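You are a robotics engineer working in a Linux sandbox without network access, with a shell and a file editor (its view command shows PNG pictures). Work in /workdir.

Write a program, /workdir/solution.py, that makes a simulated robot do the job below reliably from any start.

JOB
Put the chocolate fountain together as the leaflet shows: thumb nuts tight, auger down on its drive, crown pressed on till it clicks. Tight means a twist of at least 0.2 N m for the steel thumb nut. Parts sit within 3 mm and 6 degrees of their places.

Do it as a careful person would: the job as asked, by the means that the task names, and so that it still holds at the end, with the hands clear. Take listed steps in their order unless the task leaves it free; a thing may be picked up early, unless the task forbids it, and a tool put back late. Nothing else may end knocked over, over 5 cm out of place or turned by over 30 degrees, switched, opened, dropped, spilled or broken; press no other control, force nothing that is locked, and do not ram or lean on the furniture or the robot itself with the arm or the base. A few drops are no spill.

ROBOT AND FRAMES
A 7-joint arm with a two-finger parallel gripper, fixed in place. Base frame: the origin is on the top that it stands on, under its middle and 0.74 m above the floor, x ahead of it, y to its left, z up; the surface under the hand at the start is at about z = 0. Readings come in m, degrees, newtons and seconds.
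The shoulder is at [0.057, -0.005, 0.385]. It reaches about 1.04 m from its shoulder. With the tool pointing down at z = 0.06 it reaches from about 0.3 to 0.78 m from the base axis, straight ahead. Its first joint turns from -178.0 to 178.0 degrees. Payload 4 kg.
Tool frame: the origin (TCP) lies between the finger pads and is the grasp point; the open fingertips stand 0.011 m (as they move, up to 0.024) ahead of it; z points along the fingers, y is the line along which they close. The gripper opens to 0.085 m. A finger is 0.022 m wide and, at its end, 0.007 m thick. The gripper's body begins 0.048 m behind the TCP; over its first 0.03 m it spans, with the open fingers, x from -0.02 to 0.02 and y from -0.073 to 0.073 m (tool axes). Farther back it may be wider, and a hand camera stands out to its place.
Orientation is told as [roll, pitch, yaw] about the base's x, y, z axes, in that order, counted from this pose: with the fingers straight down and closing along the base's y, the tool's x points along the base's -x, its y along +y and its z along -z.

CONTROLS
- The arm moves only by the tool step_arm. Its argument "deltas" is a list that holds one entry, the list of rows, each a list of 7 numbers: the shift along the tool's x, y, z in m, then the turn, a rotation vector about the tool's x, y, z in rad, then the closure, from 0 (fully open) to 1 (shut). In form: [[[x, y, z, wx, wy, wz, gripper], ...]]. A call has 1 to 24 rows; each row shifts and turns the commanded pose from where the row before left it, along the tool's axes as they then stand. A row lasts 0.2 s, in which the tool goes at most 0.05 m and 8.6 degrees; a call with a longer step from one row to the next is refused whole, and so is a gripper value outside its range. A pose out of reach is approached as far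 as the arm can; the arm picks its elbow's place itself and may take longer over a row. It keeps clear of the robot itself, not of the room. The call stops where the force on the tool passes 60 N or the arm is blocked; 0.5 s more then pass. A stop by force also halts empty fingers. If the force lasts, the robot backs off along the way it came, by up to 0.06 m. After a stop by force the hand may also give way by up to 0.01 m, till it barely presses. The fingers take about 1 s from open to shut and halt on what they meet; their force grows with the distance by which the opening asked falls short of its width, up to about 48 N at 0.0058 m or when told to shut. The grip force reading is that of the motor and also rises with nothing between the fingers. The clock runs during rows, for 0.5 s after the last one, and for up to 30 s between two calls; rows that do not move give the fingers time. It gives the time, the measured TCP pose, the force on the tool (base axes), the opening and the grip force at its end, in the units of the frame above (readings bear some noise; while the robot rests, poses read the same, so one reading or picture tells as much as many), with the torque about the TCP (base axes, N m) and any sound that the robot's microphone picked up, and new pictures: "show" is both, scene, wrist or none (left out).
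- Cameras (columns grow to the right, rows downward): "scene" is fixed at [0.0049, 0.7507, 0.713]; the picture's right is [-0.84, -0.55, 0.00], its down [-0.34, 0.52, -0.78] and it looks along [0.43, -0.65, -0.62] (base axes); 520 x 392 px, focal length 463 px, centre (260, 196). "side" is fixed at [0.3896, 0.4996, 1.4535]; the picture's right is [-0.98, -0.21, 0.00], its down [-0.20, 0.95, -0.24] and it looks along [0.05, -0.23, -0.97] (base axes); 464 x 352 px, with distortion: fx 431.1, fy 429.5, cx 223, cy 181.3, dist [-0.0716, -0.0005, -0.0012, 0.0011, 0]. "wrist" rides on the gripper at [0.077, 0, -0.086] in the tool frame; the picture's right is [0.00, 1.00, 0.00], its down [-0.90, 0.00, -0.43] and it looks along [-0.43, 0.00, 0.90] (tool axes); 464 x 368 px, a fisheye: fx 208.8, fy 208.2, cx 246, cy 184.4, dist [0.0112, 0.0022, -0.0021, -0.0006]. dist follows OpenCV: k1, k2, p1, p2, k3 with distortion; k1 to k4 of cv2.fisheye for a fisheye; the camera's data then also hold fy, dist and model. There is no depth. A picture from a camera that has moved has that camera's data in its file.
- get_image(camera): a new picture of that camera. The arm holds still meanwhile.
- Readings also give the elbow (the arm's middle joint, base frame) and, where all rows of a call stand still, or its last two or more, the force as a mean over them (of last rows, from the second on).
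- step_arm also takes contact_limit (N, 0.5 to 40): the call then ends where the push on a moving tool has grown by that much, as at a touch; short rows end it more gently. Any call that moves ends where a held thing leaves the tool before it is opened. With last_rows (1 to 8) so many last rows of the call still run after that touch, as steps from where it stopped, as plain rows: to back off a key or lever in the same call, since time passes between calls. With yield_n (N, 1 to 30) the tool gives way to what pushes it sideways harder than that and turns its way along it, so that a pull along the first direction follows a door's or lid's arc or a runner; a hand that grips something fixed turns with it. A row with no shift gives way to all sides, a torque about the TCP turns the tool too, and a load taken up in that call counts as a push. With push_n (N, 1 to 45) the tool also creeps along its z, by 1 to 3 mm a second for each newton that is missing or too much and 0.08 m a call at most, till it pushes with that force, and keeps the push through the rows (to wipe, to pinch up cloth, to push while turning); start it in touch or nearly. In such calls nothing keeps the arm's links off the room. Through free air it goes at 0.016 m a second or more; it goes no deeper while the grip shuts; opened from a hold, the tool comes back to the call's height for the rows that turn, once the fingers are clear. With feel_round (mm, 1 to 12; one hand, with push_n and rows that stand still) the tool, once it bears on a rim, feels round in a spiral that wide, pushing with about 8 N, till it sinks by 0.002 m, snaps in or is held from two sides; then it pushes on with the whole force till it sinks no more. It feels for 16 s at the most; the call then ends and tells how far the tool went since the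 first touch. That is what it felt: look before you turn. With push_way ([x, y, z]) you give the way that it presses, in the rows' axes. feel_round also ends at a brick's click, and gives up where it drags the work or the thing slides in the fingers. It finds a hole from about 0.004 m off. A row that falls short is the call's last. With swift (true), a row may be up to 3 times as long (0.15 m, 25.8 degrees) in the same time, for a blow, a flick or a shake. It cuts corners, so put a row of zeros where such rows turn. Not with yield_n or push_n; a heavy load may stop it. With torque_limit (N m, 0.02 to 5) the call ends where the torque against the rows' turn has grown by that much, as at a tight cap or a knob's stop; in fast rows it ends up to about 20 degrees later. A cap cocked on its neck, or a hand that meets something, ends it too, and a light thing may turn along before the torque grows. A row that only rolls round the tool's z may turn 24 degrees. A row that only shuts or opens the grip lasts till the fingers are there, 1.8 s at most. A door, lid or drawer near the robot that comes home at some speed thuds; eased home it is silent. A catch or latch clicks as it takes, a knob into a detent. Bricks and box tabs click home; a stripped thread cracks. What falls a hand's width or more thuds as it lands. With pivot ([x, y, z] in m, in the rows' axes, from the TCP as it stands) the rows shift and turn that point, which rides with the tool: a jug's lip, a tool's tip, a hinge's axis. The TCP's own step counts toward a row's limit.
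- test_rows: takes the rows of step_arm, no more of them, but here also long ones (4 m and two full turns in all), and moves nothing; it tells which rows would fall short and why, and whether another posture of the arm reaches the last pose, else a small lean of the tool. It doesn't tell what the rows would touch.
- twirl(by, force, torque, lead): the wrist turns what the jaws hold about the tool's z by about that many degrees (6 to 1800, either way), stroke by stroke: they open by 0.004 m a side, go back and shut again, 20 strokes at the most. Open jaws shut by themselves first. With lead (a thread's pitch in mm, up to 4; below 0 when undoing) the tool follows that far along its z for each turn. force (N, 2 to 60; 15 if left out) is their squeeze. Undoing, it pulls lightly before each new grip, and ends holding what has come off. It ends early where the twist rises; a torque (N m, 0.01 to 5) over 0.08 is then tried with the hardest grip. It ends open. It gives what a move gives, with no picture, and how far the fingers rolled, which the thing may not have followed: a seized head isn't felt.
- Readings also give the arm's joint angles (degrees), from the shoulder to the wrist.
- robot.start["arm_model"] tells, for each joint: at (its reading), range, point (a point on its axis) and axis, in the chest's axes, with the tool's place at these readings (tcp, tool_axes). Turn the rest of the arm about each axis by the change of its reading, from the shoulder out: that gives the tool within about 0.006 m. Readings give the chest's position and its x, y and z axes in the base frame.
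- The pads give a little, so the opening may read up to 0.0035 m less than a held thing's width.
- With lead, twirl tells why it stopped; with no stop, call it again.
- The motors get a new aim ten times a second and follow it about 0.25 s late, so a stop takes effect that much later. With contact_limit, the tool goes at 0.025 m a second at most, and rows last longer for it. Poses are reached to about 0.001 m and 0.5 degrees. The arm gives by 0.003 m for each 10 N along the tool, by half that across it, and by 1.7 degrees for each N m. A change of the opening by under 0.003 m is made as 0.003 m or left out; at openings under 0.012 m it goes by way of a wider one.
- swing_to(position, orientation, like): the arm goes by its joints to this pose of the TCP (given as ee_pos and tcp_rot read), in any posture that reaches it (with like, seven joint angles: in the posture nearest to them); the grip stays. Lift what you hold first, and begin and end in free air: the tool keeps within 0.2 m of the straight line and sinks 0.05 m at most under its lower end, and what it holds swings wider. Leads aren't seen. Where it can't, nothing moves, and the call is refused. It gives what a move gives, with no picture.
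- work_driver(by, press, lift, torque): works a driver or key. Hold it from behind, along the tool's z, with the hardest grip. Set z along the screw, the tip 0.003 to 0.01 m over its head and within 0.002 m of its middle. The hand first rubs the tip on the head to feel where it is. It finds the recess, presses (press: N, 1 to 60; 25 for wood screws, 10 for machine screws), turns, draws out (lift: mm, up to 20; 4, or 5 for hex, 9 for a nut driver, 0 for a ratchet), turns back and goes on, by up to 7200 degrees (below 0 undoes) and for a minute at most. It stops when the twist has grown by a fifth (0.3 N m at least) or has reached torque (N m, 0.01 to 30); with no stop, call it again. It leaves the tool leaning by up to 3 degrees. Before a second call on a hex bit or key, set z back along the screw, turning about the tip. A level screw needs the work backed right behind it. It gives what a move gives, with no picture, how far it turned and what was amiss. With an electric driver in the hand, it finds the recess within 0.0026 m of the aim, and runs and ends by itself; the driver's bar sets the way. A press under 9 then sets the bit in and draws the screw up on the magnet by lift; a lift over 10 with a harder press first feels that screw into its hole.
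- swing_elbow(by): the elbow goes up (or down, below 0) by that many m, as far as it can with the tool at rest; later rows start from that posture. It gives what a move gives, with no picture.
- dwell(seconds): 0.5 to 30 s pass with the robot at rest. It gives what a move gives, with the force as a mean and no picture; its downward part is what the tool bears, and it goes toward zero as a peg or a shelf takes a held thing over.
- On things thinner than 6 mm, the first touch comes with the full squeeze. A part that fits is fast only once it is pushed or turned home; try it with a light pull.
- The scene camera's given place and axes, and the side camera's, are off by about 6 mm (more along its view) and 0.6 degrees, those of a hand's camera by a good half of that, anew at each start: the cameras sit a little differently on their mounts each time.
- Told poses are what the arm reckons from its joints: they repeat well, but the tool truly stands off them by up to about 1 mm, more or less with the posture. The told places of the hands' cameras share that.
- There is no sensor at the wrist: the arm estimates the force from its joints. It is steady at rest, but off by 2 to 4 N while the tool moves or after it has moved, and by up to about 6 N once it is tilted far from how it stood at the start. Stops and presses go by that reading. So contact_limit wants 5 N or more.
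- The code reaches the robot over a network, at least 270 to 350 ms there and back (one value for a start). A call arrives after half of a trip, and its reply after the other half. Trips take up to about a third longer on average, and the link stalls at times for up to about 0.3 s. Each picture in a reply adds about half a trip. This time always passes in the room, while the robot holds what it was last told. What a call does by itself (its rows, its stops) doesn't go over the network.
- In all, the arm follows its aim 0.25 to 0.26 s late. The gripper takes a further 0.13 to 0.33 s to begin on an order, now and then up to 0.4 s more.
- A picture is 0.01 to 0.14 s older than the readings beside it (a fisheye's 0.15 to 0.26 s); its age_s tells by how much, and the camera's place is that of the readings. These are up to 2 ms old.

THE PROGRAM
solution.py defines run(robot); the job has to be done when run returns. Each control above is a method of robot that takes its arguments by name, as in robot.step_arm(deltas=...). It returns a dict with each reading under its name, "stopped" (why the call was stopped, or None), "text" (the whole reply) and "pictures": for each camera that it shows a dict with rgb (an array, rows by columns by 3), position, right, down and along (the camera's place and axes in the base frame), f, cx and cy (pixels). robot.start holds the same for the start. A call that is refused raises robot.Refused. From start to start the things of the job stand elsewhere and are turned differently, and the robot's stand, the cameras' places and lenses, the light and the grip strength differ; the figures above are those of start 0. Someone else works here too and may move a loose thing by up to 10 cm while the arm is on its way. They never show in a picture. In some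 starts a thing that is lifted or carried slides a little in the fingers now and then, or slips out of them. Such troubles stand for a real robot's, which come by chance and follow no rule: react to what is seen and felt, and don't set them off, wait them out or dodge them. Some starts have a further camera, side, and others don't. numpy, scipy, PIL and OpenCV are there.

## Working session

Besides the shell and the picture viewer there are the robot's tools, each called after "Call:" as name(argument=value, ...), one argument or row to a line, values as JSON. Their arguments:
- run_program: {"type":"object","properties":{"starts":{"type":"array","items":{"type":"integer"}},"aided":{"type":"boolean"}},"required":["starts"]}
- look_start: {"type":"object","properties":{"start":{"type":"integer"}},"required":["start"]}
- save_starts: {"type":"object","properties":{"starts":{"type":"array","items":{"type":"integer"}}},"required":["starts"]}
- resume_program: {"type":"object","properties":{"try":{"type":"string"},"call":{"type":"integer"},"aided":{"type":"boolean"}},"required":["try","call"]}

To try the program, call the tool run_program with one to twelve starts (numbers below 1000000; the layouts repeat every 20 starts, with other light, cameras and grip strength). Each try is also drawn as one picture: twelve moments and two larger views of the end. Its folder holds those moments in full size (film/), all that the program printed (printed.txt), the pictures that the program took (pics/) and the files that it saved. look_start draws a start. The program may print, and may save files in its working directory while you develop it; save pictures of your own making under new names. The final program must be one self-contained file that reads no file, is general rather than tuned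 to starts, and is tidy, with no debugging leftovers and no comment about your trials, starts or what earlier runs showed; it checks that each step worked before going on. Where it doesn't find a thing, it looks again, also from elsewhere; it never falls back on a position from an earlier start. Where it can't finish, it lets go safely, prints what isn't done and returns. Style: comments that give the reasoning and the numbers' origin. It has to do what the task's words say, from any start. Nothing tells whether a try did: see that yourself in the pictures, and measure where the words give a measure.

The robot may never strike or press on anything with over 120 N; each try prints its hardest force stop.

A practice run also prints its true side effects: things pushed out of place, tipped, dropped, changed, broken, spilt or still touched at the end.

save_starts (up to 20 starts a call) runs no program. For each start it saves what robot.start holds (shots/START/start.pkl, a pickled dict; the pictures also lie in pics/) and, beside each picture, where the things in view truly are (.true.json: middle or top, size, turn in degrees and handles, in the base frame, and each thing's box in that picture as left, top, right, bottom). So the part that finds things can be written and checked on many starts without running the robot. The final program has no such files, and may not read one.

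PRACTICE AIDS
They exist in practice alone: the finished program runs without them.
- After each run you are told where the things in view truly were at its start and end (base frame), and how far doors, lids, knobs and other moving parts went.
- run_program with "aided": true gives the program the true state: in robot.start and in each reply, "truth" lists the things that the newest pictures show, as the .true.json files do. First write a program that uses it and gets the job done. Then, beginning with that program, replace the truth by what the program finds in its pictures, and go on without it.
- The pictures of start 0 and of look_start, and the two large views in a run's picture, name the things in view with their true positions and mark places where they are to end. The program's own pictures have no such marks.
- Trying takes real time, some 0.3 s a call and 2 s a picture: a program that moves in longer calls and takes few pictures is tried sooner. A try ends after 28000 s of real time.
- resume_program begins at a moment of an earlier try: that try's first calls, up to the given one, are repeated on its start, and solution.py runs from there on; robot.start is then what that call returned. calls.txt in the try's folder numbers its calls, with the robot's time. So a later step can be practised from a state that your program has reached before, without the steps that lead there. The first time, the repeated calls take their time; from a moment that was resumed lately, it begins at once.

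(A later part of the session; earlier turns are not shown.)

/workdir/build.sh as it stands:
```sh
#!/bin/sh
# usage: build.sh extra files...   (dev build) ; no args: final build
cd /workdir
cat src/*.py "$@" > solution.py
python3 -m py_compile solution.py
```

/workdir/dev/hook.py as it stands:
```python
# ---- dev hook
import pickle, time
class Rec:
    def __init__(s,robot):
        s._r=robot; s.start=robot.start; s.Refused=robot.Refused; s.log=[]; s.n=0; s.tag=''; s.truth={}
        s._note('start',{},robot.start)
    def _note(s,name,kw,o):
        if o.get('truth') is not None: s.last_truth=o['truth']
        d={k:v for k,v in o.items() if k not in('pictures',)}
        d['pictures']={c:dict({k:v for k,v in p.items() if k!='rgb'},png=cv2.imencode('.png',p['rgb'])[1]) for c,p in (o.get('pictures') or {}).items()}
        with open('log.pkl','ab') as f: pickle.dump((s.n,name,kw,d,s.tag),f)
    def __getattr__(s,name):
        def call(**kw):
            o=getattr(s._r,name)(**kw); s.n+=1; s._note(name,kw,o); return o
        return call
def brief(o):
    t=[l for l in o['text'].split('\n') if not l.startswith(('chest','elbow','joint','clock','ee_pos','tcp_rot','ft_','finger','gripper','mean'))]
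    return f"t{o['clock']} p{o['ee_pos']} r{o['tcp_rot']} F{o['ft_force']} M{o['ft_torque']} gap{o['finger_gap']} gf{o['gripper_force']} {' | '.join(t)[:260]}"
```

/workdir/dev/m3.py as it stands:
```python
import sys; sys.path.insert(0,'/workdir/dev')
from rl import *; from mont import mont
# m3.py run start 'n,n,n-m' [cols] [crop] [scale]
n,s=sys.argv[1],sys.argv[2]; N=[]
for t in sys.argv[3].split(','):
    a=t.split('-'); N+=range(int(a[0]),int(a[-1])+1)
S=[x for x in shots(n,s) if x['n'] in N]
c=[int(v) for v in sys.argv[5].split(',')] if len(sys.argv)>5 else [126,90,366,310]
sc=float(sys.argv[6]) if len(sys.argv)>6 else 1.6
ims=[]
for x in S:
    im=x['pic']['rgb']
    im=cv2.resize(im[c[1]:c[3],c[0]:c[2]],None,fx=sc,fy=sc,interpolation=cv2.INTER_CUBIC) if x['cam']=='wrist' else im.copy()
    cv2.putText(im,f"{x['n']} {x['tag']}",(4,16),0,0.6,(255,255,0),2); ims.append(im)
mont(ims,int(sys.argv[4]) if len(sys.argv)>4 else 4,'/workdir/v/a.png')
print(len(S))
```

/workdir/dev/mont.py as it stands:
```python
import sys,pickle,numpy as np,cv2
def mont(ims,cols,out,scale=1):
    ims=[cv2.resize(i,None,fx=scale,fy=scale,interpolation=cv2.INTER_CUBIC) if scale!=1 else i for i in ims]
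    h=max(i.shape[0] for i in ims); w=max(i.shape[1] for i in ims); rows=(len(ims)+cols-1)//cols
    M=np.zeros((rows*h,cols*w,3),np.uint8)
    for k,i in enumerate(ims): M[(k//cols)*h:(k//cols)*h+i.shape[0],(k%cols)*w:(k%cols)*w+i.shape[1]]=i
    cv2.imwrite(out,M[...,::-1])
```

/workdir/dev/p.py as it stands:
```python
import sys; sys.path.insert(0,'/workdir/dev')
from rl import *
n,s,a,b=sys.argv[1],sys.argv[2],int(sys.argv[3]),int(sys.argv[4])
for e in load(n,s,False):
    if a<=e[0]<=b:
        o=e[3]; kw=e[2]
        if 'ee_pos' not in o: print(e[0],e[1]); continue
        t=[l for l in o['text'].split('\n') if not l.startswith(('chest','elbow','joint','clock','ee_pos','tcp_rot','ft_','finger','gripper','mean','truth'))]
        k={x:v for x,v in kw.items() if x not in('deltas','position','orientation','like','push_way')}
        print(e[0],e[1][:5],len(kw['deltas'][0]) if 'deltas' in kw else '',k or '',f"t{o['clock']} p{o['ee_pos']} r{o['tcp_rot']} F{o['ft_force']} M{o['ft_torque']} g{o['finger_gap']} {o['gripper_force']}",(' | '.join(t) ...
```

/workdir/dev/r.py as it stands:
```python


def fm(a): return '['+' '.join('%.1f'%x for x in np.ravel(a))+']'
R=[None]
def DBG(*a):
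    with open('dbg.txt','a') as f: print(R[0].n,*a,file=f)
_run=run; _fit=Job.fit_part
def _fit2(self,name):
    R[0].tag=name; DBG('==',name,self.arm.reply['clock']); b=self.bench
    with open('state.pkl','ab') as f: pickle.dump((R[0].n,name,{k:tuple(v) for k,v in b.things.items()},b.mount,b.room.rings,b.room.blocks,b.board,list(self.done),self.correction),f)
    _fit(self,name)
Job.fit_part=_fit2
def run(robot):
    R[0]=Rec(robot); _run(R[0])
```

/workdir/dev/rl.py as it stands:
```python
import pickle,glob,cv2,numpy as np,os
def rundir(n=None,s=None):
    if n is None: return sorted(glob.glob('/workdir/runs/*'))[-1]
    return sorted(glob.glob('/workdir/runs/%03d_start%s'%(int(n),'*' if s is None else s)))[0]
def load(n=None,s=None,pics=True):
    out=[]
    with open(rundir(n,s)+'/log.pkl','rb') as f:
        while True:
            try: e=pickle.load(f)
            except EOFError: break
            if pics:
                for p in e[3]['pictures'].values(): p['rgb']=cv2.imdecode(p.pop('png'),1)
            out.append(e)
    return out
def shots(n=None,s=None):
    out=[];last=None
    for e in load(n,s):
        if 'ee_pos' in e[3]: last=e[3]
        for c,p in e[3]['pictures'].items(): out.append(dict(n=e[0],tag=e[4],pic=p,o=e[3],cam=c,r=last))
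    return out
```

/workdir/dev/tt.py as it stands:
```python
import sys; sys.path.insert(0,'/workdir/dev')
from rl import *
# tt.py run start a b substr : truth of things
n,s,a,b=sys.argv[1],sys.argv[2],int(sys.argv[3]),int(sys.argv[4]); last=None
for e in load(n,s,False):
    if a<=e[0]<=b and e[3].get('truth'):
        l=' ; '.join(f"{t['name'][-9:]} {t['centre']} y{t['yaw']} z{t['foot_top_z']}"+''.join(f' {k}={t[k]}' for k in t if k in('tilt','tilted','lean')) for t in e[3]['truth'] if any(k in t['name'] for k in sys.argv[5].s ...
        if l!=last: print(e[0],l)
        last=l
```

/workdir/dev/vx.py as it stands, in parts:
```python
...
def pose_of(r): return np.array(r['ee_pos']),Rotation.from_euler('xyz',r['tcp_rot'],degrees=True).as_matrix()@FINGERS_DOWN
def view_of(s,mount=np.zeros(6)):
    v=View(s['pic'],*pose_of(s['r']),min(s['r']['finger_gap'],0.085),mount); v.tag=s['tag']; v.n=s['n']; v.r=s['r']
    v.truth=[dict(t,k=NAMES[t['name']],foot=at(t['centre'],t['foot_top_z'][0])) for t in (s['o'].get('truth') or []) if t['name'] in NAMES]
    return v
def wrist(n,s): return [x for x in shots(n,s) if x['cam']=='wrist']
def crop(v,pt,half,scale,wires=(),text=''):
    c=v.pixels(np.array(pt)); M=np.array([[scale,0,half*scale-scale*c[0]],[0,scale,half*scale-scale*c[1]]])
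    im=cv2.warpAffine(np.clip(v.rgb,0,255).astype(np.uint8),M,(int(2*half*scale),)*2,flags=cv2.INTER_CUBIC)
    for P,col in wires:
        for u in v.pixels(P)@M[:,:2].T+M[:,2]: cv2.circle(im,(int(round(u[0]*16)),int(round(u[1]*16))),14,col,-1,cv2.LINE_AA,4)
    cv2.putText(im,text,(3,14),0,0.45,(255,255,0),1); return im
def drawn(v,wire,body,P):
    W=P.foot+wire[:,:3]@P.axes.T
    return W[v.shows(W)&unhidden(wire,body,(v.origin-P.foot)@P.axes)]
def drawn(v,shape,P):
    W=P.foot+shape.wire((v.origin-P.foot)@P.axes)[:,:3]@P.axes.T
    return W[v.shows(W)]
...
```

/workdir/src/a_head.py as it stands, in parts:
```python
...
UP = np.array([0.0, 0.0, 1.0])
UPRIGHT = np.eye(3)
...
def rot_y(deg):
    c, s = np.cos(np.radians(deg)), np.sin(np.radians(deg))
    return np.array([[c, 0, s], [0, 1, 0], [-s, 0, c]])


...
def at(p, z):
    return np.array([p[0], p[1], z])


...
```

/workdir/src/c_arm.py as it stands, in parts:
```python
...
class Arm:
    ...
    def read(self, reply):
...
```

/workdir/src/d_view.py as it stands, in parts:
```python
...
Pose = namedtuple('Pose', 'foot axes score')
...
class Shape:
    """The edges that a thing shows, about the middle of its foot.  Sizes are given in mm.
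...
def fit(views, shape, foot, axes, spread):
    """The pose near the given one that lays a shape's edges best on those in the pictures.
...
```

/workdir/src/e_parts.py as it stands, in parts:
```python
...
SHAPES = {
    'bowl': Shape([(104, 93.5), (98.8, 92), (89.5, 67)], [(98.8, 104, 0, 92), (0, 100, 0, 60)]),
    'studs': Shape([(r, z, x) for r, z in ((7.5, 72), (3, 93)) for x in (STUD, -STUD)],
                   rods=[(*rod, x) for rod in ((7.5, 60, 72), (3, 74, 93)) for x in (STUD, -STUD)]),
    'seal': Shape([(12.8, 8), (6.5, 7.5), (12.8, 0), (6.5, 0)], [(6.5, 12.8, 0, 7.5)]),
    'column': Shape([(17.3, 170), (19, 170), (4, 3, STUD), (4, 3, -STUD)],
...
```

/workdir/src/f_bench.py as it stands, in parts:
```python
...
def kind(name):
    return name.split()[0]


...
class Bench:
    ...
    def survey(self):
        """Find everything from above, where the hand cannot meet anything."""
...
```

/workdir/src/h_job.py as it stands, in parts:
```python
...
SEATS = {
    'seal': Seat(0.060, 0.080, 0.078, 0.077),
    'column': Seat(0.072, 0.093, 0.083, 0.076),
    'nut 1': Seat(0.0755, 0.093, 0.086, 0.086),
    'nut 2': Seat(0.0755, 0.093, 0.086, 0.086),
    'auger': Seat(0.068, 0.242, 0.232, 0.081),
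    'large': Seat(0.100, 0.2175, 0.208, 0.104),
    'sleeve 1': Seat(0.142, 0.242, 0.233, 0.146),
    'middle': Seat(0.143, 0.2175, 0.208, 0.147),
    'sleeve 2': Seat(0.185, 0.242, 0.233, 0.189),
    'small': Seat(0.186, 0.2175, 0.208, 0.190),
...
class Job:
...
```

View /workdir/shots/1/pics/000_wrist.png

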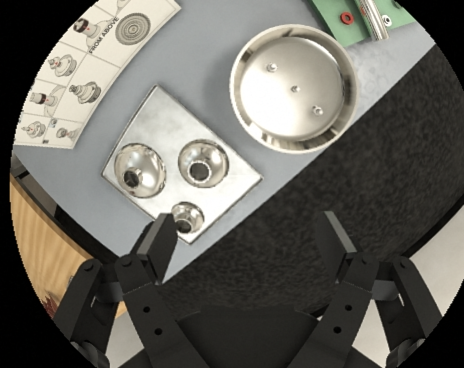

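```bash
cd /workdir && python3 - <<E
import json,glob,cv2,numpy as np
seen=set()
for f in glob.glob('shots/1/pics/*.true.json'):
    x=json.load(open(f)); x=x['things'] if isinstance(x,dict) else x
    for t in x:
        k=(t['name'],tuple(t['centre']))
        if k not in seen and any(w in t['name'] for w in ('column','nut','seal','board','auger','sleeve','crown')): seen.add(k); print({a:b for a,b in t.items() if a not in('box','handles')})
a=cv2.imread('shots/1/pics/000_scene.png'); b=cv2.imread('shots/1/pics/000_side.png')
print(a.shape,b.shape)
b=cv2.resize(b,(520,392))
cv2.imwrite('v/a.png',cv2.resize(np.hstack([a,b]),None,fx=1.5,fy=1.5,interpolation=cv2.INTER_CUBIC))
E
for s in 44 50; do grep -n "TROUBLE" runs/020_start$s/dbg.txt | head -1; done; grep TROUBLE runs/020_start40/dbg.txt | head -1
```

```text
{'name': 'shaft seal', 'centre': [0.301, 0.262, 0.024], 'size': [0.026, 0.026, 0.008], 'yaw': 121.0, 'tilt': 0, 'foot_top_z': [0.02, 0.028]}
{'name': 'fountain column', 'centre': [0.258, 0.295, 0.042], 'size': [0.132, 0.046, 0.17], 'yaw': 117.0, 'tilt': 92, 'foot_top_z': [0.016, 0.067]}
{'name': 'fountain auger', 'centre': [0.048, 0.308, 0.104], 'size': [0.029, 0.029, 0.2], 'yaw': 120.0, 'tilt': 0, 'foot_top_z': [0.004, 0.204]}
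{'name': 'spacer sleeve', 'centre': [0.23, 0.222, 0.032], 'size': [0.046, 0.044, 0.023], 'yaw': 126.0, 'tilt': 0, 'foot_top_z': [0.02, 0.043]}
{'name': 'spacer sleeve', 'centre': [0.184, 0.32, 0.032], 'size': [0.046, 0.044, 0.023], 'yaw': 122.0, 'tilt': 0, 'foot_top_z': [0.02, 0.043]}
{'name': 'fountain crown', 'centre': [0.133, 0.368, 0.034], 'size': [0.057, 0.054, 0.028], 'yaw': 121.0, 'tilt': 0, 'foot_top_z': [0.02, 0.048]}
{'name': 'steel thumb nut', 'centre': [0.281, 0.354, 0.028], 'size': [0.027, 0.027, 0.015], 'yaw': -5.0, 'tilt': 180, 'foot_top_z': [0.02, 0.035]}
{'name': 'steel thumb nut', 'centre': [0.219, 0.399, 0.028], 'size': [0.027, 0.027, 0.015], 'yaw': 121.0, 'tilt': 0, 'foot_top_z': [0.02, 0.035]}
(392, 520, 3) (352, 464, 3)
18:110 TROUBLE the part slipped out of the fingers
43:217 TROUBLE the part slipped out of the fingers
323 TROUBLE the part slipped out of the fingers
```

View /workdir/v/a.png

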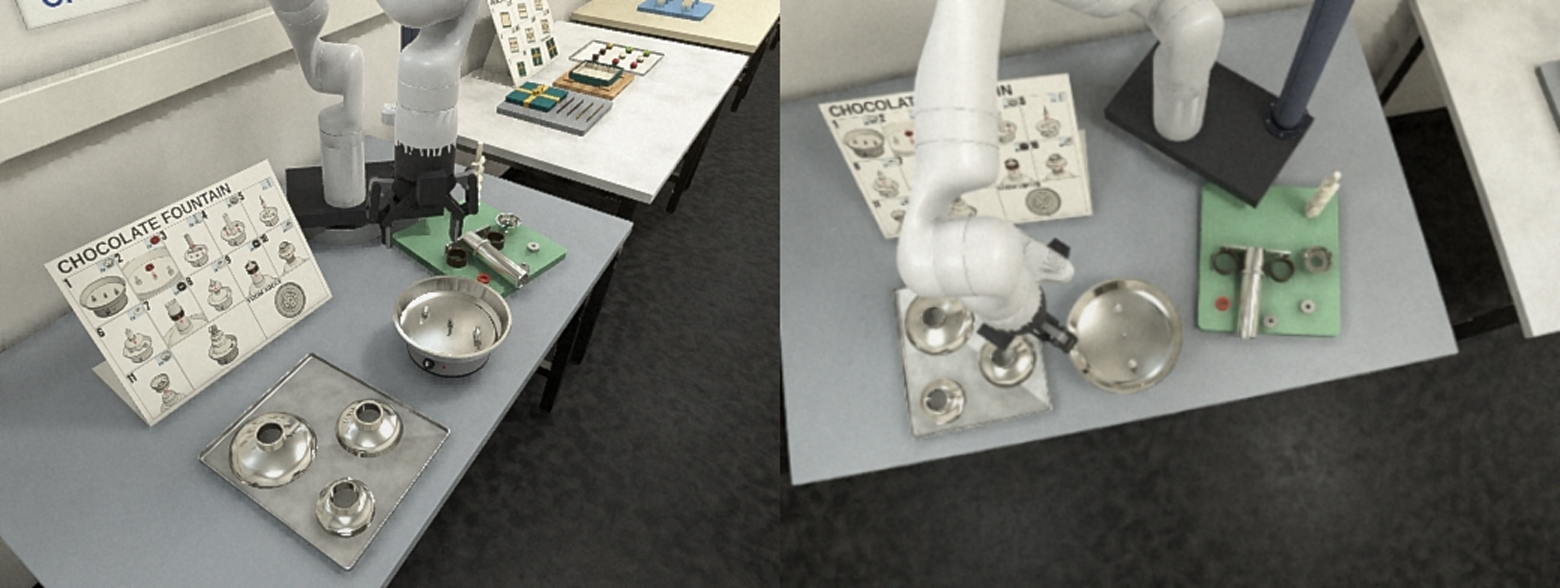

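```bash
cd /workdir && python3 dev/p.py 20 44 107 114 200 | cut -c1-260; python3 dev/tt.py 20 44 100 118 nut | cut -c1-200;  python3 dev/p.py 20 50 215 218 200 | cut -c1-260; python3 dev/tt.py 20 50 210 226 nut | cut -c1-200; python3 dev/p.py 20 40 322 323 200 | cut -c1-260; python3 dev/tt.py 20 40 315 330 large | cut -c1-200; python3 dev/m3.py 20 44 '115-122' 4 0,0,464,368 0.9
```

```text
107 get_image
108 step_ 1  t231.4 p[0.3142, 0.4031, 0.0479] r[-0.1, -20.1, -120.1] F[-0.1, -0.1, 0.4] M[-0.13, -0.02, 0.14] g0.0268 40.6 
109 get_image
110 step_ 5  t233.6 p[0.3136, 0.4032, 0.1003] r[-0.1, -20.0, -120.1] F[1.1, 0.0, 0.1] M[-0.11, 0.23, -0.11] g0.0144 0.1 stopped in row 5: the held thing left the tool; the commanded pose is now the measured one
111 step_ 1  t235.2 p[0.3138, 0.4031, 0.1004] r[-0.1, -20.1, -120.1] F[1.1, 0.1, 0.1] M[-0.13, 0.23, -0.1] g0.0425 0.0 
112 step_ 6  t237.2 p[0.3189, 0.4125, 0.1584] r[-0.1, -20.0, -120.1] F[0.7, 1.3, -1.1] M[-0.28, 0.04, -0.1] g0.0425 0.0 
113 swing   t246.1 p[0.3219, 0.4122, 0.2488] r[-0.1, 10.0, 52.0] F[0.3, 0.1, -0.4] M[-0.08, -0.01, -0.06] g0.0425 0.1 
114 get_image
100 thumb nut [0.31, 0.397, 0.028] y146.0 z[0.02, 0.035] tilt=0 ; thumb nut [0.244, 0.442, 0.028] y146.0 z[0.02, 0.035] tilt=0
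108 thumb nut [0.311, 0.397, 0.028] y146.0 z[0.02, 0.035] tilt=0 ; thumb nut [0.244, 0.442, 0.028] y146.0 z[0.02, 0.035] tilt=0
110 thumb nut [0.27, 0.387, 0.028] y64.0 z[0.02, 0.035] tilt=180 ; thumb nut [0.244, 0.442, 0.028] y146.0 z[0.02, 0.035] tilt=0
215 step_ 1  t507.3 p[0.4352, 0.1834, 0.0479] r[-0.1, -44.0, 135.3] F[0.5, 0.4, 0.2] M[-0.04, 0.08, 0.08] g0.0269 48.2 
216 get_image
217 step_ 5  t509.6 p[0.4344, 0.1829, 0.1076] r[-0.1, -43.9, 135.3] F[-0.3, 0.1, -1.5] M[0.18, 0.05, 0.12] g0.014 0.0 stopped in row 5: the held thing left the tool; the commanded pose is now the measured one
218 step_ 1  t511.2 p[0.4345, 0.1827, 0.1076] r[-0.1, -44.0, 135.3] F[-0.2, 0.1, -1.5] M[0.17, 0.06, 0.11] g0.042 0.1 
210 thumb nut [0.425, 0.192, 0.028] y88.0 z[0.02, 0.035] tilt=0 ; thumb nut [0.471, -0.125, 0.083] y177.0 z[0.076, 0.091] tilt=0
215 thumb nut [0.426, 0.192, 0.028] y88.0 z[0.02, 0.035] tilt=0 ; thumb nut [0.471, -0.125, 0.083] y177.0 z[0.076, 0.091] tilt=0
217 thumb nut [0.391, 0.16, 0.028] y-160.0 z[0.02, 0.035] tilt=180 ; thumb nut [0.471, -0.125, 0.083] y177.0 z[0.076, 0.091] tilt=0
322 get_image
323 step_ 5  t822.0 p[0.7215, -0.2651, 0.1091] r[0.4, 62.1, 165.2] F[-4.5, -0.1, -3.2] M[-0.3, -0.66, 0.06] g0.0328 0.1 stopped in row 5: the held thing left the tool; the commanded pose is now the measured one
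315 tain tier [0.731, -0.268, 0.025] y133.0 z[0.004, 0.046] tilt=0
321 tain tier [0.732, -0.268, 0.025] y132.0 z[0.004, 0.046] tilt=0
323 tain tier [0.732, -0.267, 0.025] y129.0 z[0.004, 0.046] tilt=0
2
```

View /workdir/v/a.png

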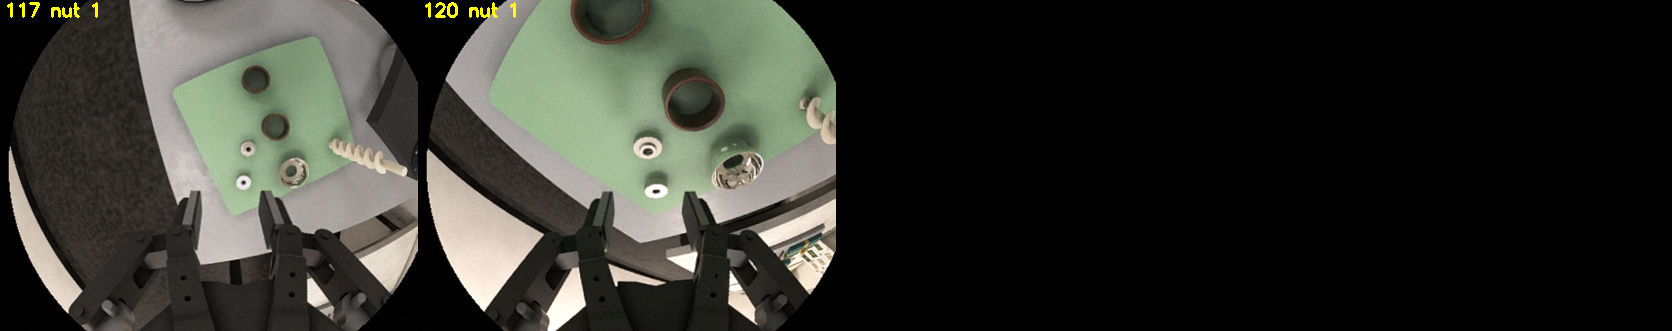

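```bash
cd /workdir
cat > dev/e12.py <<'E'
exec(open('/workdir/dev/vx.py').read())
def DBG(*a): pass
def states(n,s):
    out=[]
    with open(sorted(glob.glob('/workdir/runs/%03d_start%d'%(n,s)))[0]+'/state.pkl','rb') as f:
        while True:
            try: out.append(pickle.load(f))
            except EOFError: return out
ims=[]
for s,N in ((44,(114,120,105,107)),(53,(212,219,221,132)),(50,(214,216,226,228))):
    m=states(20,s)[0][3]; L=load(20,s); 
    for x in wrist(20,s):
        if x['n'] in N:
            v=view_of(x,m)
            T=[t for e in L[x['n']-1:x['n']+1] for t in (e[3].get('truth') or []) if 'nut' in t['name']]
            t=min(T,key=lambda t:np.linalg.norm(np.array(t['centre'])-pose_of(x['r'])[0])-t['tilt']*0.001)
            d=np.linalg.norm(np.array(t['centre'])-v.origin); half=0.022/d*209
            ims.append(crop(v,t['centre'],half,130/half,[],f"{s} {x['n']} t{t['tilt']} d{d:.2f}")[:256,:256])
mont(ims,4,'/workdir/v/a.png')
E
python3 dev/e12.py
```

```text
(no output)
```

View /workdir/v/a.png

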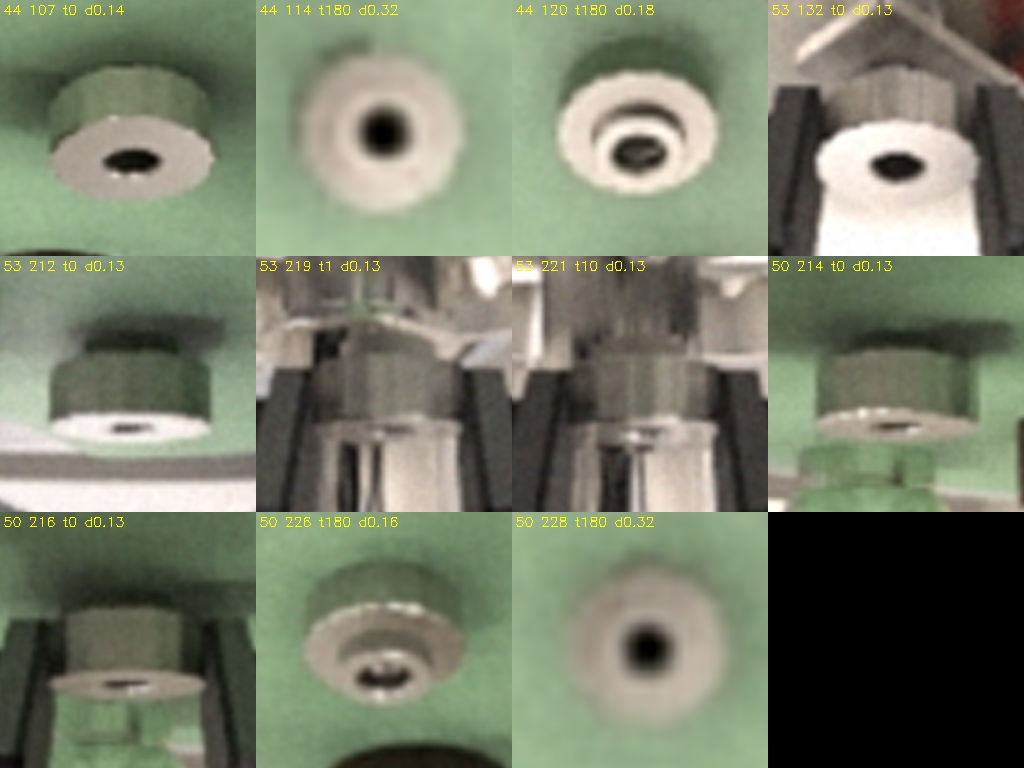

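```bash
cd /workdir && cat >> dev/vx.py <<'E'
def states(n,s):
    out=[]
    with open(sorted(glob.glob('/workdir/runs/%03d_start%d'%(n,s)))[0]+'/state.pkl','rb') as f:
        while True:
            try: out.append(pickle.load(f))
            except EOFError: return out
def DBG(*a): pass
E
cat > dev/e13.py <<'E'
exec(open('/workdir/dev/vx.py').read())
V=[]
for s,N in ((44,(120,107)),(53,(212,)),(50,(214,226))):
    m=states(20,s)[0][3]; L=load(20,s); 
    for x in wrist(20,s):
        if x['n'] in N:
            v=view_of(x,m)
            T=[t for e in L[x['n']-1:x['n']+1] for t in (e[3].get('truth') or []) if 'nut' in t['name']]
            t=min(T,key=lambda t:np.linalg.norm(np.array(t['centre'])-pose_of(x['r'])[0])-t['tilt']*0.001)
            V.append((v,t))
for h in (4,5,6):
  for r in (7,7.5,8):
    sh=Shape([(13.2,15),(4.2,15),(13.2,h),(r,0),(4.2,0)],[(4.2,13.2,h,15),(4.2,r,0,h)],[(13.2,h+1,14,0)])
    out=[]
    for v,t in V:
        inv=t['tilt']>90
        A=[UPRIGHT,rot_y(180)]; F=[at(t['centre'],.02),at(t['centre'],.035)]
        a=fit([v],sh,F[inv],A[inv],(2,2,0,0,0,0)); b=fit([v],sh,F[1-inv],A[1-inv],(4,4,0,0,0,0))
        out.append('%.2f/%.2f'%(a.score,b.score))
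    print(h,r,*out)
E
python3 dev/e13.py
```

```text
4 7 0.42/0.28 0.55/0.41 0.36/0.20 0.32/0.20 0.33/0.29
4 7.5 0.42/0.28 0.56/0.41 0.37/0.21 0.31/0.20 0.36/0.29
4 8 0.41/0.28 0.55/0.41 0.38/0.21 0.31/0.20 0.38/0.30
5 7 0.51/0.27 0.56/0.44 0.44/0.20 0.39/0.19 0.39/0.30
5 7.5 0.51/0.27 0.58/0.44 0.46/0.20 0.39/0.19 0.41/0.31
5 8 0.50/0.28 0.59/0.44 0.46/0.20 0.39/0.19 0.41/0.31
6 7 0.48/0.23 0.50/0.46 0.40/0.20 0.36/0.19 0.38/0.30
6 7.5 0.47/0.22 0.52/0.46 0.41/0.20 0.36/0.19 0.42/0.28
6 8 0.47/0.22 0.55/0.46 0.41/0.20 0.35/0.19 0.43/0.27
```

```bash
cd /workdir && grep -h "seen \(small\|large\)" runs/020_start{40,45,46,47,48}/dbg.txt | head -30; grep -A8 "seen small" runs/020_start46/dbg.txt | head -8
```

```text
354 seen large [1.2 -1.9 -6.5] 0.23
451 seen small [0.1 -1.1 5.4] 0.31
478 seen small [-0.1 0.2 7.9] 0.38
502 seen large [0.8 -0.2 0.7] 0.16
534 seen large [1.3 0.2 0.1] 0.22
537 seen large [-1.9 0.3 -4.1] 0.24
637 seen small [0.2 1.7 3.8] 0.31
341 seen large [2.4 0.0 -8.4] 0.24
439 seen small [0.3 0.2 7.6] 0.36
466 seen small [0.7 0.6 7.0] 0.40
647 seen large [0.2 1.8 -3.4] 0.23
754 seen small [-1.4 1.5 5.8] 0.37
780 seen small [-0.2 0.3 7.9] 0.41
429 seen large [0.8 0.8 -1.9] 0.22
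525 seen small [0.1 0.1 6.4] 0.32
552 seen small [0.8 -0.2 5.9] 0.37
555 seen small [0.3 -0.6 5.8] 0.34
581 seen small [0.2 -0.8 7.1] 0.35
439 seen small [0.3 0.2 7.6] 0.36
439 TROUBLE it is not down in its place
448 base moved [-0.4 -0.3] turn -25.0 0.65
458 base moved [-0.1 -0.2] turn -1.1 0.64
466 seen small [0.7 0.6 7.0] 0.40
```

```bash
cd /workdir && python3 dev/tt.py 20 46 436 466 'small' | cut -c1-200; cat > dev/e14.py <<'E'
exec(open('/workdir/dev/vx.py').read())
ims=[]
for s,N,k in ((46,(438,439,463,466),'small'),(46,(339,341),'large'),(45,(532,534,537),'large')):
    st=states(20,s); m=st[-1][3]; bowl=st[-1][2]['bowl'][0]
    for x in wrist(20,s):
        if x['n'] in N:
            v=view_of(x,m); P=Pose(at(bowl,SEATS[k].home),UPRIGHT,1)
            c=P.foot+.02*UP; d=np.linalg.norm(c-v.origin); half=(0.06 if k=='small' else .08)/d*209
            ims.append(crop(v,c,half,190/half,[(drawn(v,SHAPES[k],P)[::2],(0,255,0))],f"{s} {x['n']} d{d:.2f}")[:376,:376])
mont(ims,4,'/workdir/v/a.png')
E
python3 dev/e14.py
```

```text
436 tain tier [0.459, 0.158, 0.207] y121.0 z[0.186, 0.228] tilt=0
```

View /workdir/v/a.png

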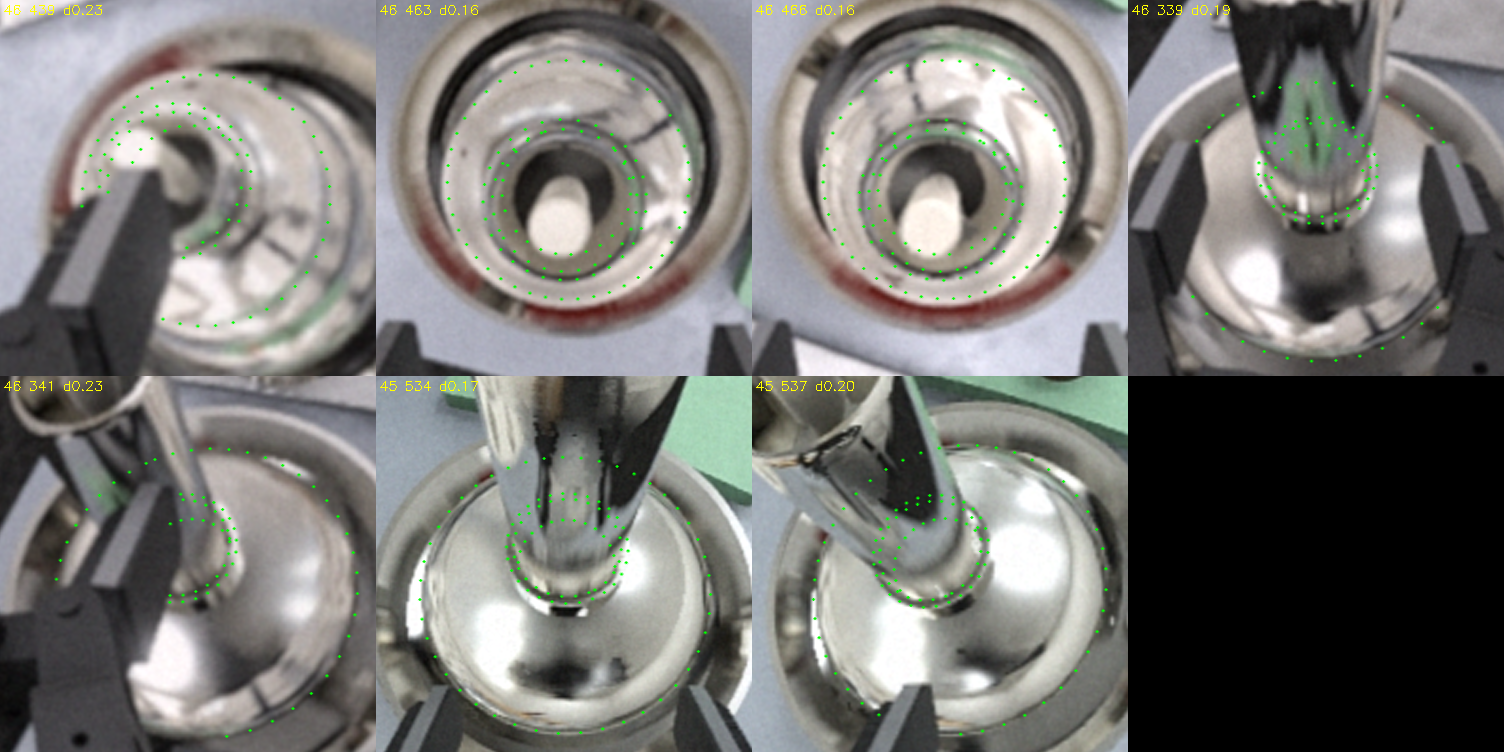

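```bash
cd /workdir && cat > dev/e15.py <<'E'
exec(open('/workdir/dev/vx.py').read())
import copy,re
def mounted(name):
    sh=copy.copy(SHAPES[kind(name)]); sh.body=np.vstack([sh.body,[0,0.0205,-1,0.242-SEATS[name].home]]); return sh
order=['large','sleeve 1','middle','sleeve 2','small']
for s in (40,45,46,47,48,51,52):
    st=states(20,s); m=st[-1][3]; bowl=st[-1][2]['bowl'][0]; W=wrist(20,s); out=[]
    for l in open(f'runs/020_start{s}/dbg.txt'):
        g=re.match(r'(\d+) seen (large|sleeve \d|middle|small)',l)
        if g:
            n,k=int(g[1]),g[2]; V=[view_of(x,m) for x in W if x['n']<=n][-2:] if 0 else [view_of(x,m) for x in [x for x in W if x['n']<=n][-2:]]
            p=fit(V,mounted(k),at(bowl,SEATS[k].home),UPRIGHT,(1.5,1.5,3,0,0,0))
            o='%s %.0f %.2f'%(k[:2],1000*(p.foot[2]-SEATS[k].home),p.score)
            if k!='small':
                k2=order[order.index(k)+1]; p=fit(V,mounted(k2),at(bowl,SEATS[k2].home),UPRIGHT,(1.5,1.5,3,0,0,0)); o+='(%.2f)'%p.score
            out.append(o)
    print(s,' | '.join(out))
E
python3 dev/e15.py
```

```text
40 la -4 0.42(0.22) | sl 1 0.46(0.30) | mi -2 0.38(0.31) | sl -1 0.60(0.36) | sm 9 0.42 | sm 7 0.49
45 la -5 0.33(0.18) | la -4 0.41(0.32) | la -4 0.42(0.31) | sl -2 0.50(0.25) | mi -2 0.35(0.25) | sl 1 0.53(0.31) | sm 5 0.41
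46 la -8 0.42(0.28) | sl 1 0.49(0.26) | mi -2 0.42(0.22) | sl 0 0.55(0.29) | sm 8 0.45 | sm 7 0.57
47 la -4 0.40(0.23) | sl -0 0.50(0.34) | mi -4 0.36(0.28) | sl -1 0.53(0.29) | sm 6 0.49 | sm 7 0.57
48 la -2 0.40(0.29) | sl -1 0.56(0.24) | mi -3 0.43(0.27) | sl -0 0.56(0.31) | sm 7 0.41 | sm 6 0.54 | sm 6 0.51 | sm 6 0.50
51 la -1 0.44(0.27) | sl -3 0.61(0.28) | mi -2 0.45(0.28) | sl 0 0.59(0.28) | sm 5 0.46 | sm 7 0.59
52 la -7 0.45(0.25) | sl 0 0.51(0.33) | mi -2 0.45(0.31) | sl -0 0.56(0.34) | sm 7 0.48 | sm 8 0.55
```

```bash
cd /workdir && for k in nut column; do grep -h "enter $k" runs/020_start*/dbg.txt | sed 's/.*\] stop \([0-9.]*\).*/\1/' | tr '\n' ' '; echo; done; grep -B3 -A6 "enter nut 2" runs/020_start43/dbg.txt | head -40; grep -h "hold" runs/020_start47/dbg.txt | head -12;  grep -h "enter col" runs/020_start47/dbg.txt | cut -c1-60
```

```text
83.5 83.7 83.4 85.0 81.3 83.4 83.6 83.5 83.8 86.6 86.8 81.9 83.7 83.4 83.7 83.5 83.2 83.5 83.3 83.5 83.6 82.5 
78.6 79.2 79.1 78.2 79.1 86.1 86.1 86.7 86.9 86.5 87.1 86.7 87.6 87.7 88.1 87.8 78.3 87.5 78.9 78.9 78.5 78.0 78.4 
478 hold nut 2 [0.9 -1.0 -4.9] 1.4 tilt 4.6 s 0.48/0.61
478 base [-4.6 1.9] 0.49
480 hold nut 2 [-0.4 0.0 -0.2] 0.4 tilt 0.0 s 0.63/0.61
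482 enter nut 2 [0.0 0.0] stop 85.0 [-1.6 -0.9 0.9]
483 down nut 2 stop 9.5 [-1.6 -0.5 1.3]
494 nut [0.5 -1.4 -0.3] z 84.7 0.16 [-0.8 -0.6 -0.2]
494 TROUBLE it is not on its stud
503 base moved [0.0 -0.7] turn -0.8 0.29
509 base moved [0.3 -0.0] turn -0.1 0.30
518 seen nut 2 [-0.1 2.4 -1.5] 0.08
43 hold seal [-0.2 -0.5 -0.2] 0.5 tilt 1.8 s 0.51/0.63
45 hold seal [0.2 -0.6 -0.3] 0.7 tilt 3.4 s 0.52/0.63
76 hold column [-0.5 0.1 0.5] 0.6 tilt 0.2 s 0.46/0.57
78 hold column [-0.5 1.4 -5.3] 3.2 tilt 1.2 s 0.46/0.57
83 hold column [0.3 -0.5 -0.3] 0.6 tilt 0.2 s 0.45/0.57
88 hold column [0.1 -0.9 0.5] 1.1 tilt 0.5 s 0.45/0.57
93 hold column [0.2 -0.3 -0.1] 0.5 tilt 0.0 s 0.43/0.57
98 hold column [-0.3 -0.4 -0.3] 0.6 tilt 0.2 s 0.45/0.57
103 hold column [-0.3 -0.5 0.2] 0.7 tilt 0.2 s 0.45/0.57
108 hold column [-0.5 -0.9 -0.0] 1.3 tilt 0.5 s 0.43/0.57
113 hold column [0.5 -2.4 0.9] 4.4 tilt 1.9 s 0.42/0.57
118 hold column [-0.5 -0.8 0.4] 0.9 tilt 0.6 s 0.44/0.57
80 enter column [0.0 0.0] stop 86.1 [0.7 -1.3 0.5]
85 enter column [1.4 0.8] stop 86.1 [-0.6 0.4 -0.6]
90 enter column [-1.4 -0.8] stop 86.7 [-2.5 0.6 -1.2]
95 enter column [0.0 1.6] stop 86.9 [-0.3 1.2 -0.4]
100 enter column [-0.0 -1.6] stop 86.5 [0.6 0.3 -1.9]
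105 enter column [-1.4 0.8] stop 87.1 [-0.4 0.3 -0.7]
110 enter column [1.4 -0.8] stop 86.7 [-0.1 1.2 0.0]
115 enter column [1.6 2.8] stop 87.6 [0.1 -0.1 -0.6]
120 enter column [-1.6 -2.8] stop 87.7 [0.4 1.3 -0.9]
125 enter column [-1.6 2.8] stop 88.1 [0.6 -0.2 -0.3]
130 enter column [1.6 -2.8] stop 87.8 [-0.7 -0.4 -0.4]
135 enter column [-3.2 0.0] stop 78.3 [0.0 0.0 -0.5]
```

```bash
cd /workdir && python3 dev/p.py 20 43 472 485 10 | cut -c1-130; python3 dev/tt.py 20 43 472 486 nut | cut -c1-170; cat dev/slides.py; python3 dev/slides.py 20
```

```text
472 step_ 5  t1125.0 p[0.2328, 0.4866, 0.1078] r[0.2, -20.0, 149.8] F[-0.5, -0.2, -0.1] M[-0.01, 0.01, 0.05] g0.0248 40.7 
473 swing   t1128.4 p[0.3476, 0.5592, 0.2138] r[-15.8, -35.9, 121.7] F[-1.2, -0.3, -0.4] M[0.02, 0.13, -0.17] g0.0248 40.8 
474 swing   t1130.9 p[0.4828, 0.4942, 0.2984] r[-15.1, -44.2, 84.4] F[-2.0, -1.0, 0.1] M[0.02, -0.03, -0.18] g0.0248 40.5 
475 swing   t1133.6 p[0.5267, 0.3475, 0.3261] r[-5.6, -38.8, 45.9] F[-1.4, -0.1, -0.1] M[0.16, 0.03, -0.12] g0.0248 40.7 
476 swing   t1136.1 p[0.4416, 0.214, 0.3135] r[-0.1, -19.8, 19.2] F[-1.0, -1.1, -0.2] M[0.24, -0.13, 0.0] g0.0248 40.4 
477 step_ 5  t1138.1 p[0.4413, 0.2134, 0.1635] r[0.0, -20.3, 18.7] F[-0.9, -0.9, -0.7] M[0.17, -0.11, -0.04] g0.0248 40.8 
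478 get_image
479 step_ 6 {'contact_limit': 12} t1140.8 p[0.4385, 0.215, 0.1342] r[0.4, -15.4, 18.6] F[-0.4, -0.3, 0.2] M[0.08, 0.04, -0.07] g0.
480 get_image
481 step_ 1 {'contact_limit': 12} t1142.4 p[0.4386, 0.2146, 0.1321] r[0.4, -15.4, 18.6] F[-1.2, -0.5, -0.7] M[0.07, -0.11, -0.02] 
482 step_ 9 {'contact_limit': 7} t1145.2 p[0.4391, 0.2145, 0.1183] r[0.4, -15.4, 18.6] F[-1.6, -0.9, 0.9] M[0.18, -0.16, 0.0] g0.0
483 step_ 10 {'contact_limit': 7} t1146.7 p[0.4392, 0.2147, 0.1183] r[0.4, -15.4, 18.6] F[-1.6, -0.5, 1.3] M[0.11, -0.14, -0.04] g
484 step_ 1  t1148.2 p[0.4392, 0.2147, 0.1183] r[0.4, -15.4, 18.6] F[-1.4, -0.4, 0.6] M[0.12, -0.14, -0.04] g0.042 0.0 
485 step_ 5  t1150.1 p[0.4313, 0.2122, 0.1774] r[0.4, -15.5, 18.6] F[-1.4, -0.8, -0.6] M[0.2, -0.07, -0.05] g0.042 0.1 
472 thumb nut [0.52, 0.144, 0.083] y23.0 z[0.076, 0.091] tilt=0 ; thumb nut [0.227, 0.49, 0.087] y128.0 z[0.08, 0.095] tilt=1
473 thumb nut [0.52, 0.144, 0.083] y23.0 z[0.076, 0.091] tilt=0 ; thumb nut [0.347, 0.572, 0.197] y93.0 z[0.184, 0.21] tilt=21
474 thumb nut [0.52, 0.144, 0.083] y23.0 z[0.076, 0.091] tilt=0 ; thumb nut [0.49, 0.507, 0.283] y54.0 z[0.27, 0.296] tilt=28
475 thumb nut [0.52, 0.144, 0.083] y23.0 z[0.076, 0.091] tilt=0 ; thumb nut [0.536, 0.353, 0.308] y20.0 z[0.295, 0.32] tilt=21
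476 thumb nut [0.52, 0.144, 0.083] y23.0 z[0.076, 0.091] tilt=0 ; thumb nut [0.444, 0.214, 0.29] y-3.0 z[0.282, 0.299] tilt=2
477 thumb nut [0.52, 0.144, 0.083] y23.0 z[0.076, 0.091] tilt=0 ; thumb nut [0.445, 0.213, 0.141] y-4.0 z[0.133, 0.15] tilt=3
478 thumb nut [0.52, 0.144, 0.083] y23.0 z[0.076, 0.091] tilt=0 ; thumb nut [0.445, 0.214, 0.141] y-4.0 z[0.132, 0.149] tilt=3
479 thumb nut [0.52, 0.144, 0.083] y23.0 z[0.076, 0.091] tilt=0 ; thumb nut [0.44, 0.214, 0.112] y-4.0 z[0.104, 0.12] tilt=2
480 thumb nut [0.52, 0.144, 0.083] y23.0 z[0.076, 0.091] tilt=0 ; thumb nut [0.439, 0.214, 0.111] y-4.0 z[0.103, 0.12] tilt=2
481 thumb nut [0.52, 0.144, 0.083] y23.0 z[0.076, 0.091] tilt=0 ; thumb nut [0.44, 0.214, 0.109] y-4.0 z[0.101, 0.118] tilt=2
482 thumb nut [0.52, 0.144, 0.083] y23.0 z[0.076, 0.091] tilt=0 ; thumb nut [0.44, 0.214, 0.096] y-4.0 z[0.088, 0.104] tilt=2
484 thumb nut [0.52, 0.144, 0.083] y23.0 z[0.076, 0.091] tilt=0 ; thumb nut [0.419, 0.174, 0.068] y2.0 z[0.06, 0.075] tilt=180
exec(open('/workdir/dev/vx.py').read())
for d in sorted(glob.glob('/workdir/runs/%03d_start*'%int(sys.argv[1]))):
    st=int(d.split('start')[1]); ref=None; out=[]
    for e in load(sys.argv[1],st,False):
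        o=e[3]; k=e[4].split()[0] if e[4] else ''
        if 'ee_pos' not in o or k not in GRIPS: continue
        p,ax=pose_of(o); held=abs(o['finger_gap']-GRIPS[k].width)<.004 and o['gripper_force']>15
        c=[t for t in o.get('truth') or [] if NAMES.get(t['name'])==k]
        if not c: continue
        t=min(c,key=lambda t:np.linalg.norm(t['centre']-p))
        if ref is not None and not held:
            if o['stopped'] and 'left' in o['stopped']: out.append(f"{e[0]} {k} LOST handz {p[2]:.3f} -> tilt {t['tilt']} {1000*apart(t['centre'],p):.0f}mm")
            ref=None
        if held and ref is None and t['foot_top_z'][0]<.025: ref=(t['centre']-p)@ax; ax0=ax; up=ax.T@UP
        elif held and ref is not None and 'contact_limit' not in e[2] and 'torque_limit' not in e[2]:
            now=(t['centre']-p)@ax
            if np.linalg.norm(now-ref)>.0021: out.append(f"{e[0]} {k} tool{fm(1000*(now-ref))} down{1000*-(now-ref)@up:.1f} tilt {t['tilt']}/{np.degrees(np.arccos(min(1,(ax@up)[2]))):.0f}".replace('  ',' ')); ref=now
    print(st,'; '.join(out))
40 323 large LOST handz 0.109 -> tilt 0 11mm
42 
43 475 nut tool[ 3.0 -0.6 -0.3] down0.8 tilt 21/19; 476 nut tool[ 2.6  0.1  2.1] down2.8 tilt 2/0
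44 110 nut LOST handz 0.100 -> tilt 180 47mm
45 
46 
47 81 column tool[ 0.7 -0.1  3.7] down3.7 tilt 2/1; 131 column tool[ -2.2 -0.3  0.5] down-0.1 tilt 0/2; 152 nut tool[ 2.3 -0.3  2.7] down3.3 tilt 2/0
48 512 small tool[ 2.3  0.0  1.0] down-0.7 tilt 1/0
50 217 nut LOST handz 0.108 -> tilt 180 49mm
51 
52 
53 
```

```bash
cd /workdir && cat > dev/r_survey.py <<'E'
def run(robot):
    R[0]=Rec(robot); job=Job(R[0])
    try: job.bench.survey()
    except Trouble as e: print(e)
    for k,v in job.bench.things.items(): print(k,fm(1000*v.foot),'%.2f'%v.score)
    pickle.dump(job.bench.mount,open('mount.pkl','wb'))
E
./build.sh dev/hook.py dev/r.py dev/r_survey.py; grep -h "hold nut" runs/020_start*/dbg.txt | awk '{print $5,$6,$7,$10,$12}' | tr '\n' '|'; echo; grep -h "hold col" runs/020_start*/dbg.txt | awk '{print $6}' | tr '\n' ' '
```

```text
[-0.2 -0.1 -0.7] 0.6 0.63/0.61|[-0.1 0.1 -0.3] 0.7 0.54/0.61|[0.2 -0.3 0.5] 1.1 0.74/0.67|[0.2 -0.3 0.1] 1.1 0.73/0.67|[-0.4 -0.5 0.3] 1.0 0.54/0.55|[-0.3 -0.4 -0.0] 1.3 0.48/0.55|[0.9 -1.0 -4.9] 4.6 0.48/0.61|[-0.4 0.0 -0.2] 0.0 0.63/0.61|[0.6 -0.1 0.4] 0.1 0.35/0.34|[0.2 -0.7 0.1] 2.6 0.35/0.34|[0.2 -0.1 0.9] 0.3 0.81/0.59|[0.3 0.2 0.2] 0.8 0.70/0.59|[-0.4 -0.1 0.7] 0.6 0.67/0.58|[0.1 -0.2 0.7] 0.5 0.67/0.58|[-0.2 -0.5 -1.0] 1.3 0.57/0.63|[-0.1 -0.1 -0.5] 0.2 0.57/0.63|[0.2 -0.2 -0.5] 0.6 0.79/0.62|[0.2 -0.4 0.2] 1.2 0.83/0.62|[0.2 -0.0 -4.9] 0.2 0.63/0.58|[-0.0 0.6 0.5] 2.3 0.50/0.58|[-0.1 0.6 0.3] 2.6 0.51/0.58|[0.1 0.5 0.2] 2.2 0.51/0.58|[-0.5 0.2 0.3] 1.4 0.57/0.72|[-0.6 0.3 0.4] 1.8 0.65/0.72|[0.9 -0.1 -0.1] 0.1 0.67/0.62|[0.6 -0.2 0.6] 0.2 0.53/0.62|[-0.7 -0.3 -0.6] 1.2 0.76/0.80|[-0.9 -0.3 -0.8] 1.1 0.77/0.80|[0.3 -0.3 -0.9] 0.4 0.56/0.64|[0.2 -0.1 -0.8] 0.1 0.61/0.64|[-0.3 -0.2 -0.1] 0.6 0.60/0.58|[-0.4 -0.3 0.3] 0.9 0.60/0.58|[0.3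 -0.1 0.2] 0.5 0.64/0.67|[0.1 0.3 0.8] 1.5 0.54/0.67|[0.0 -0.5 1.2] 1.4 0.79/0.65|[0.3 -0.5 0.1] 1.5 0.74/0.65|[-1.0 -0.3 0.3] 0.9 0.57/0.66|[0.3 0.2 -0.2] 1.5 0.69/0.66|[0.1 -0.2 -0.4] 0.5 0.63/0.50|[-0.1 0.4 0.5] 1.8 0.53/0.50|[0.3 2.7 -1.2] 10.1 0.30/0.45|[0.4 -2.1 -12.3] 5.2 0.40/0.45|
0.1] -0.0] -0.2] -0.2] -2.2] 0.8] 1.4] 0.2] 1.2] 0.7] 0.5] -5.3] -0.3] 0.5] -0.1] -0.3] 0.2] -0.0] 0.9] 0.4] 0.5] -0.3] 1.0] -0.2] -0.8] 0.8] 0.7] -0.3] 0.3] -0.0] -0.7] -0.4] -0.9] 0.0] 
```

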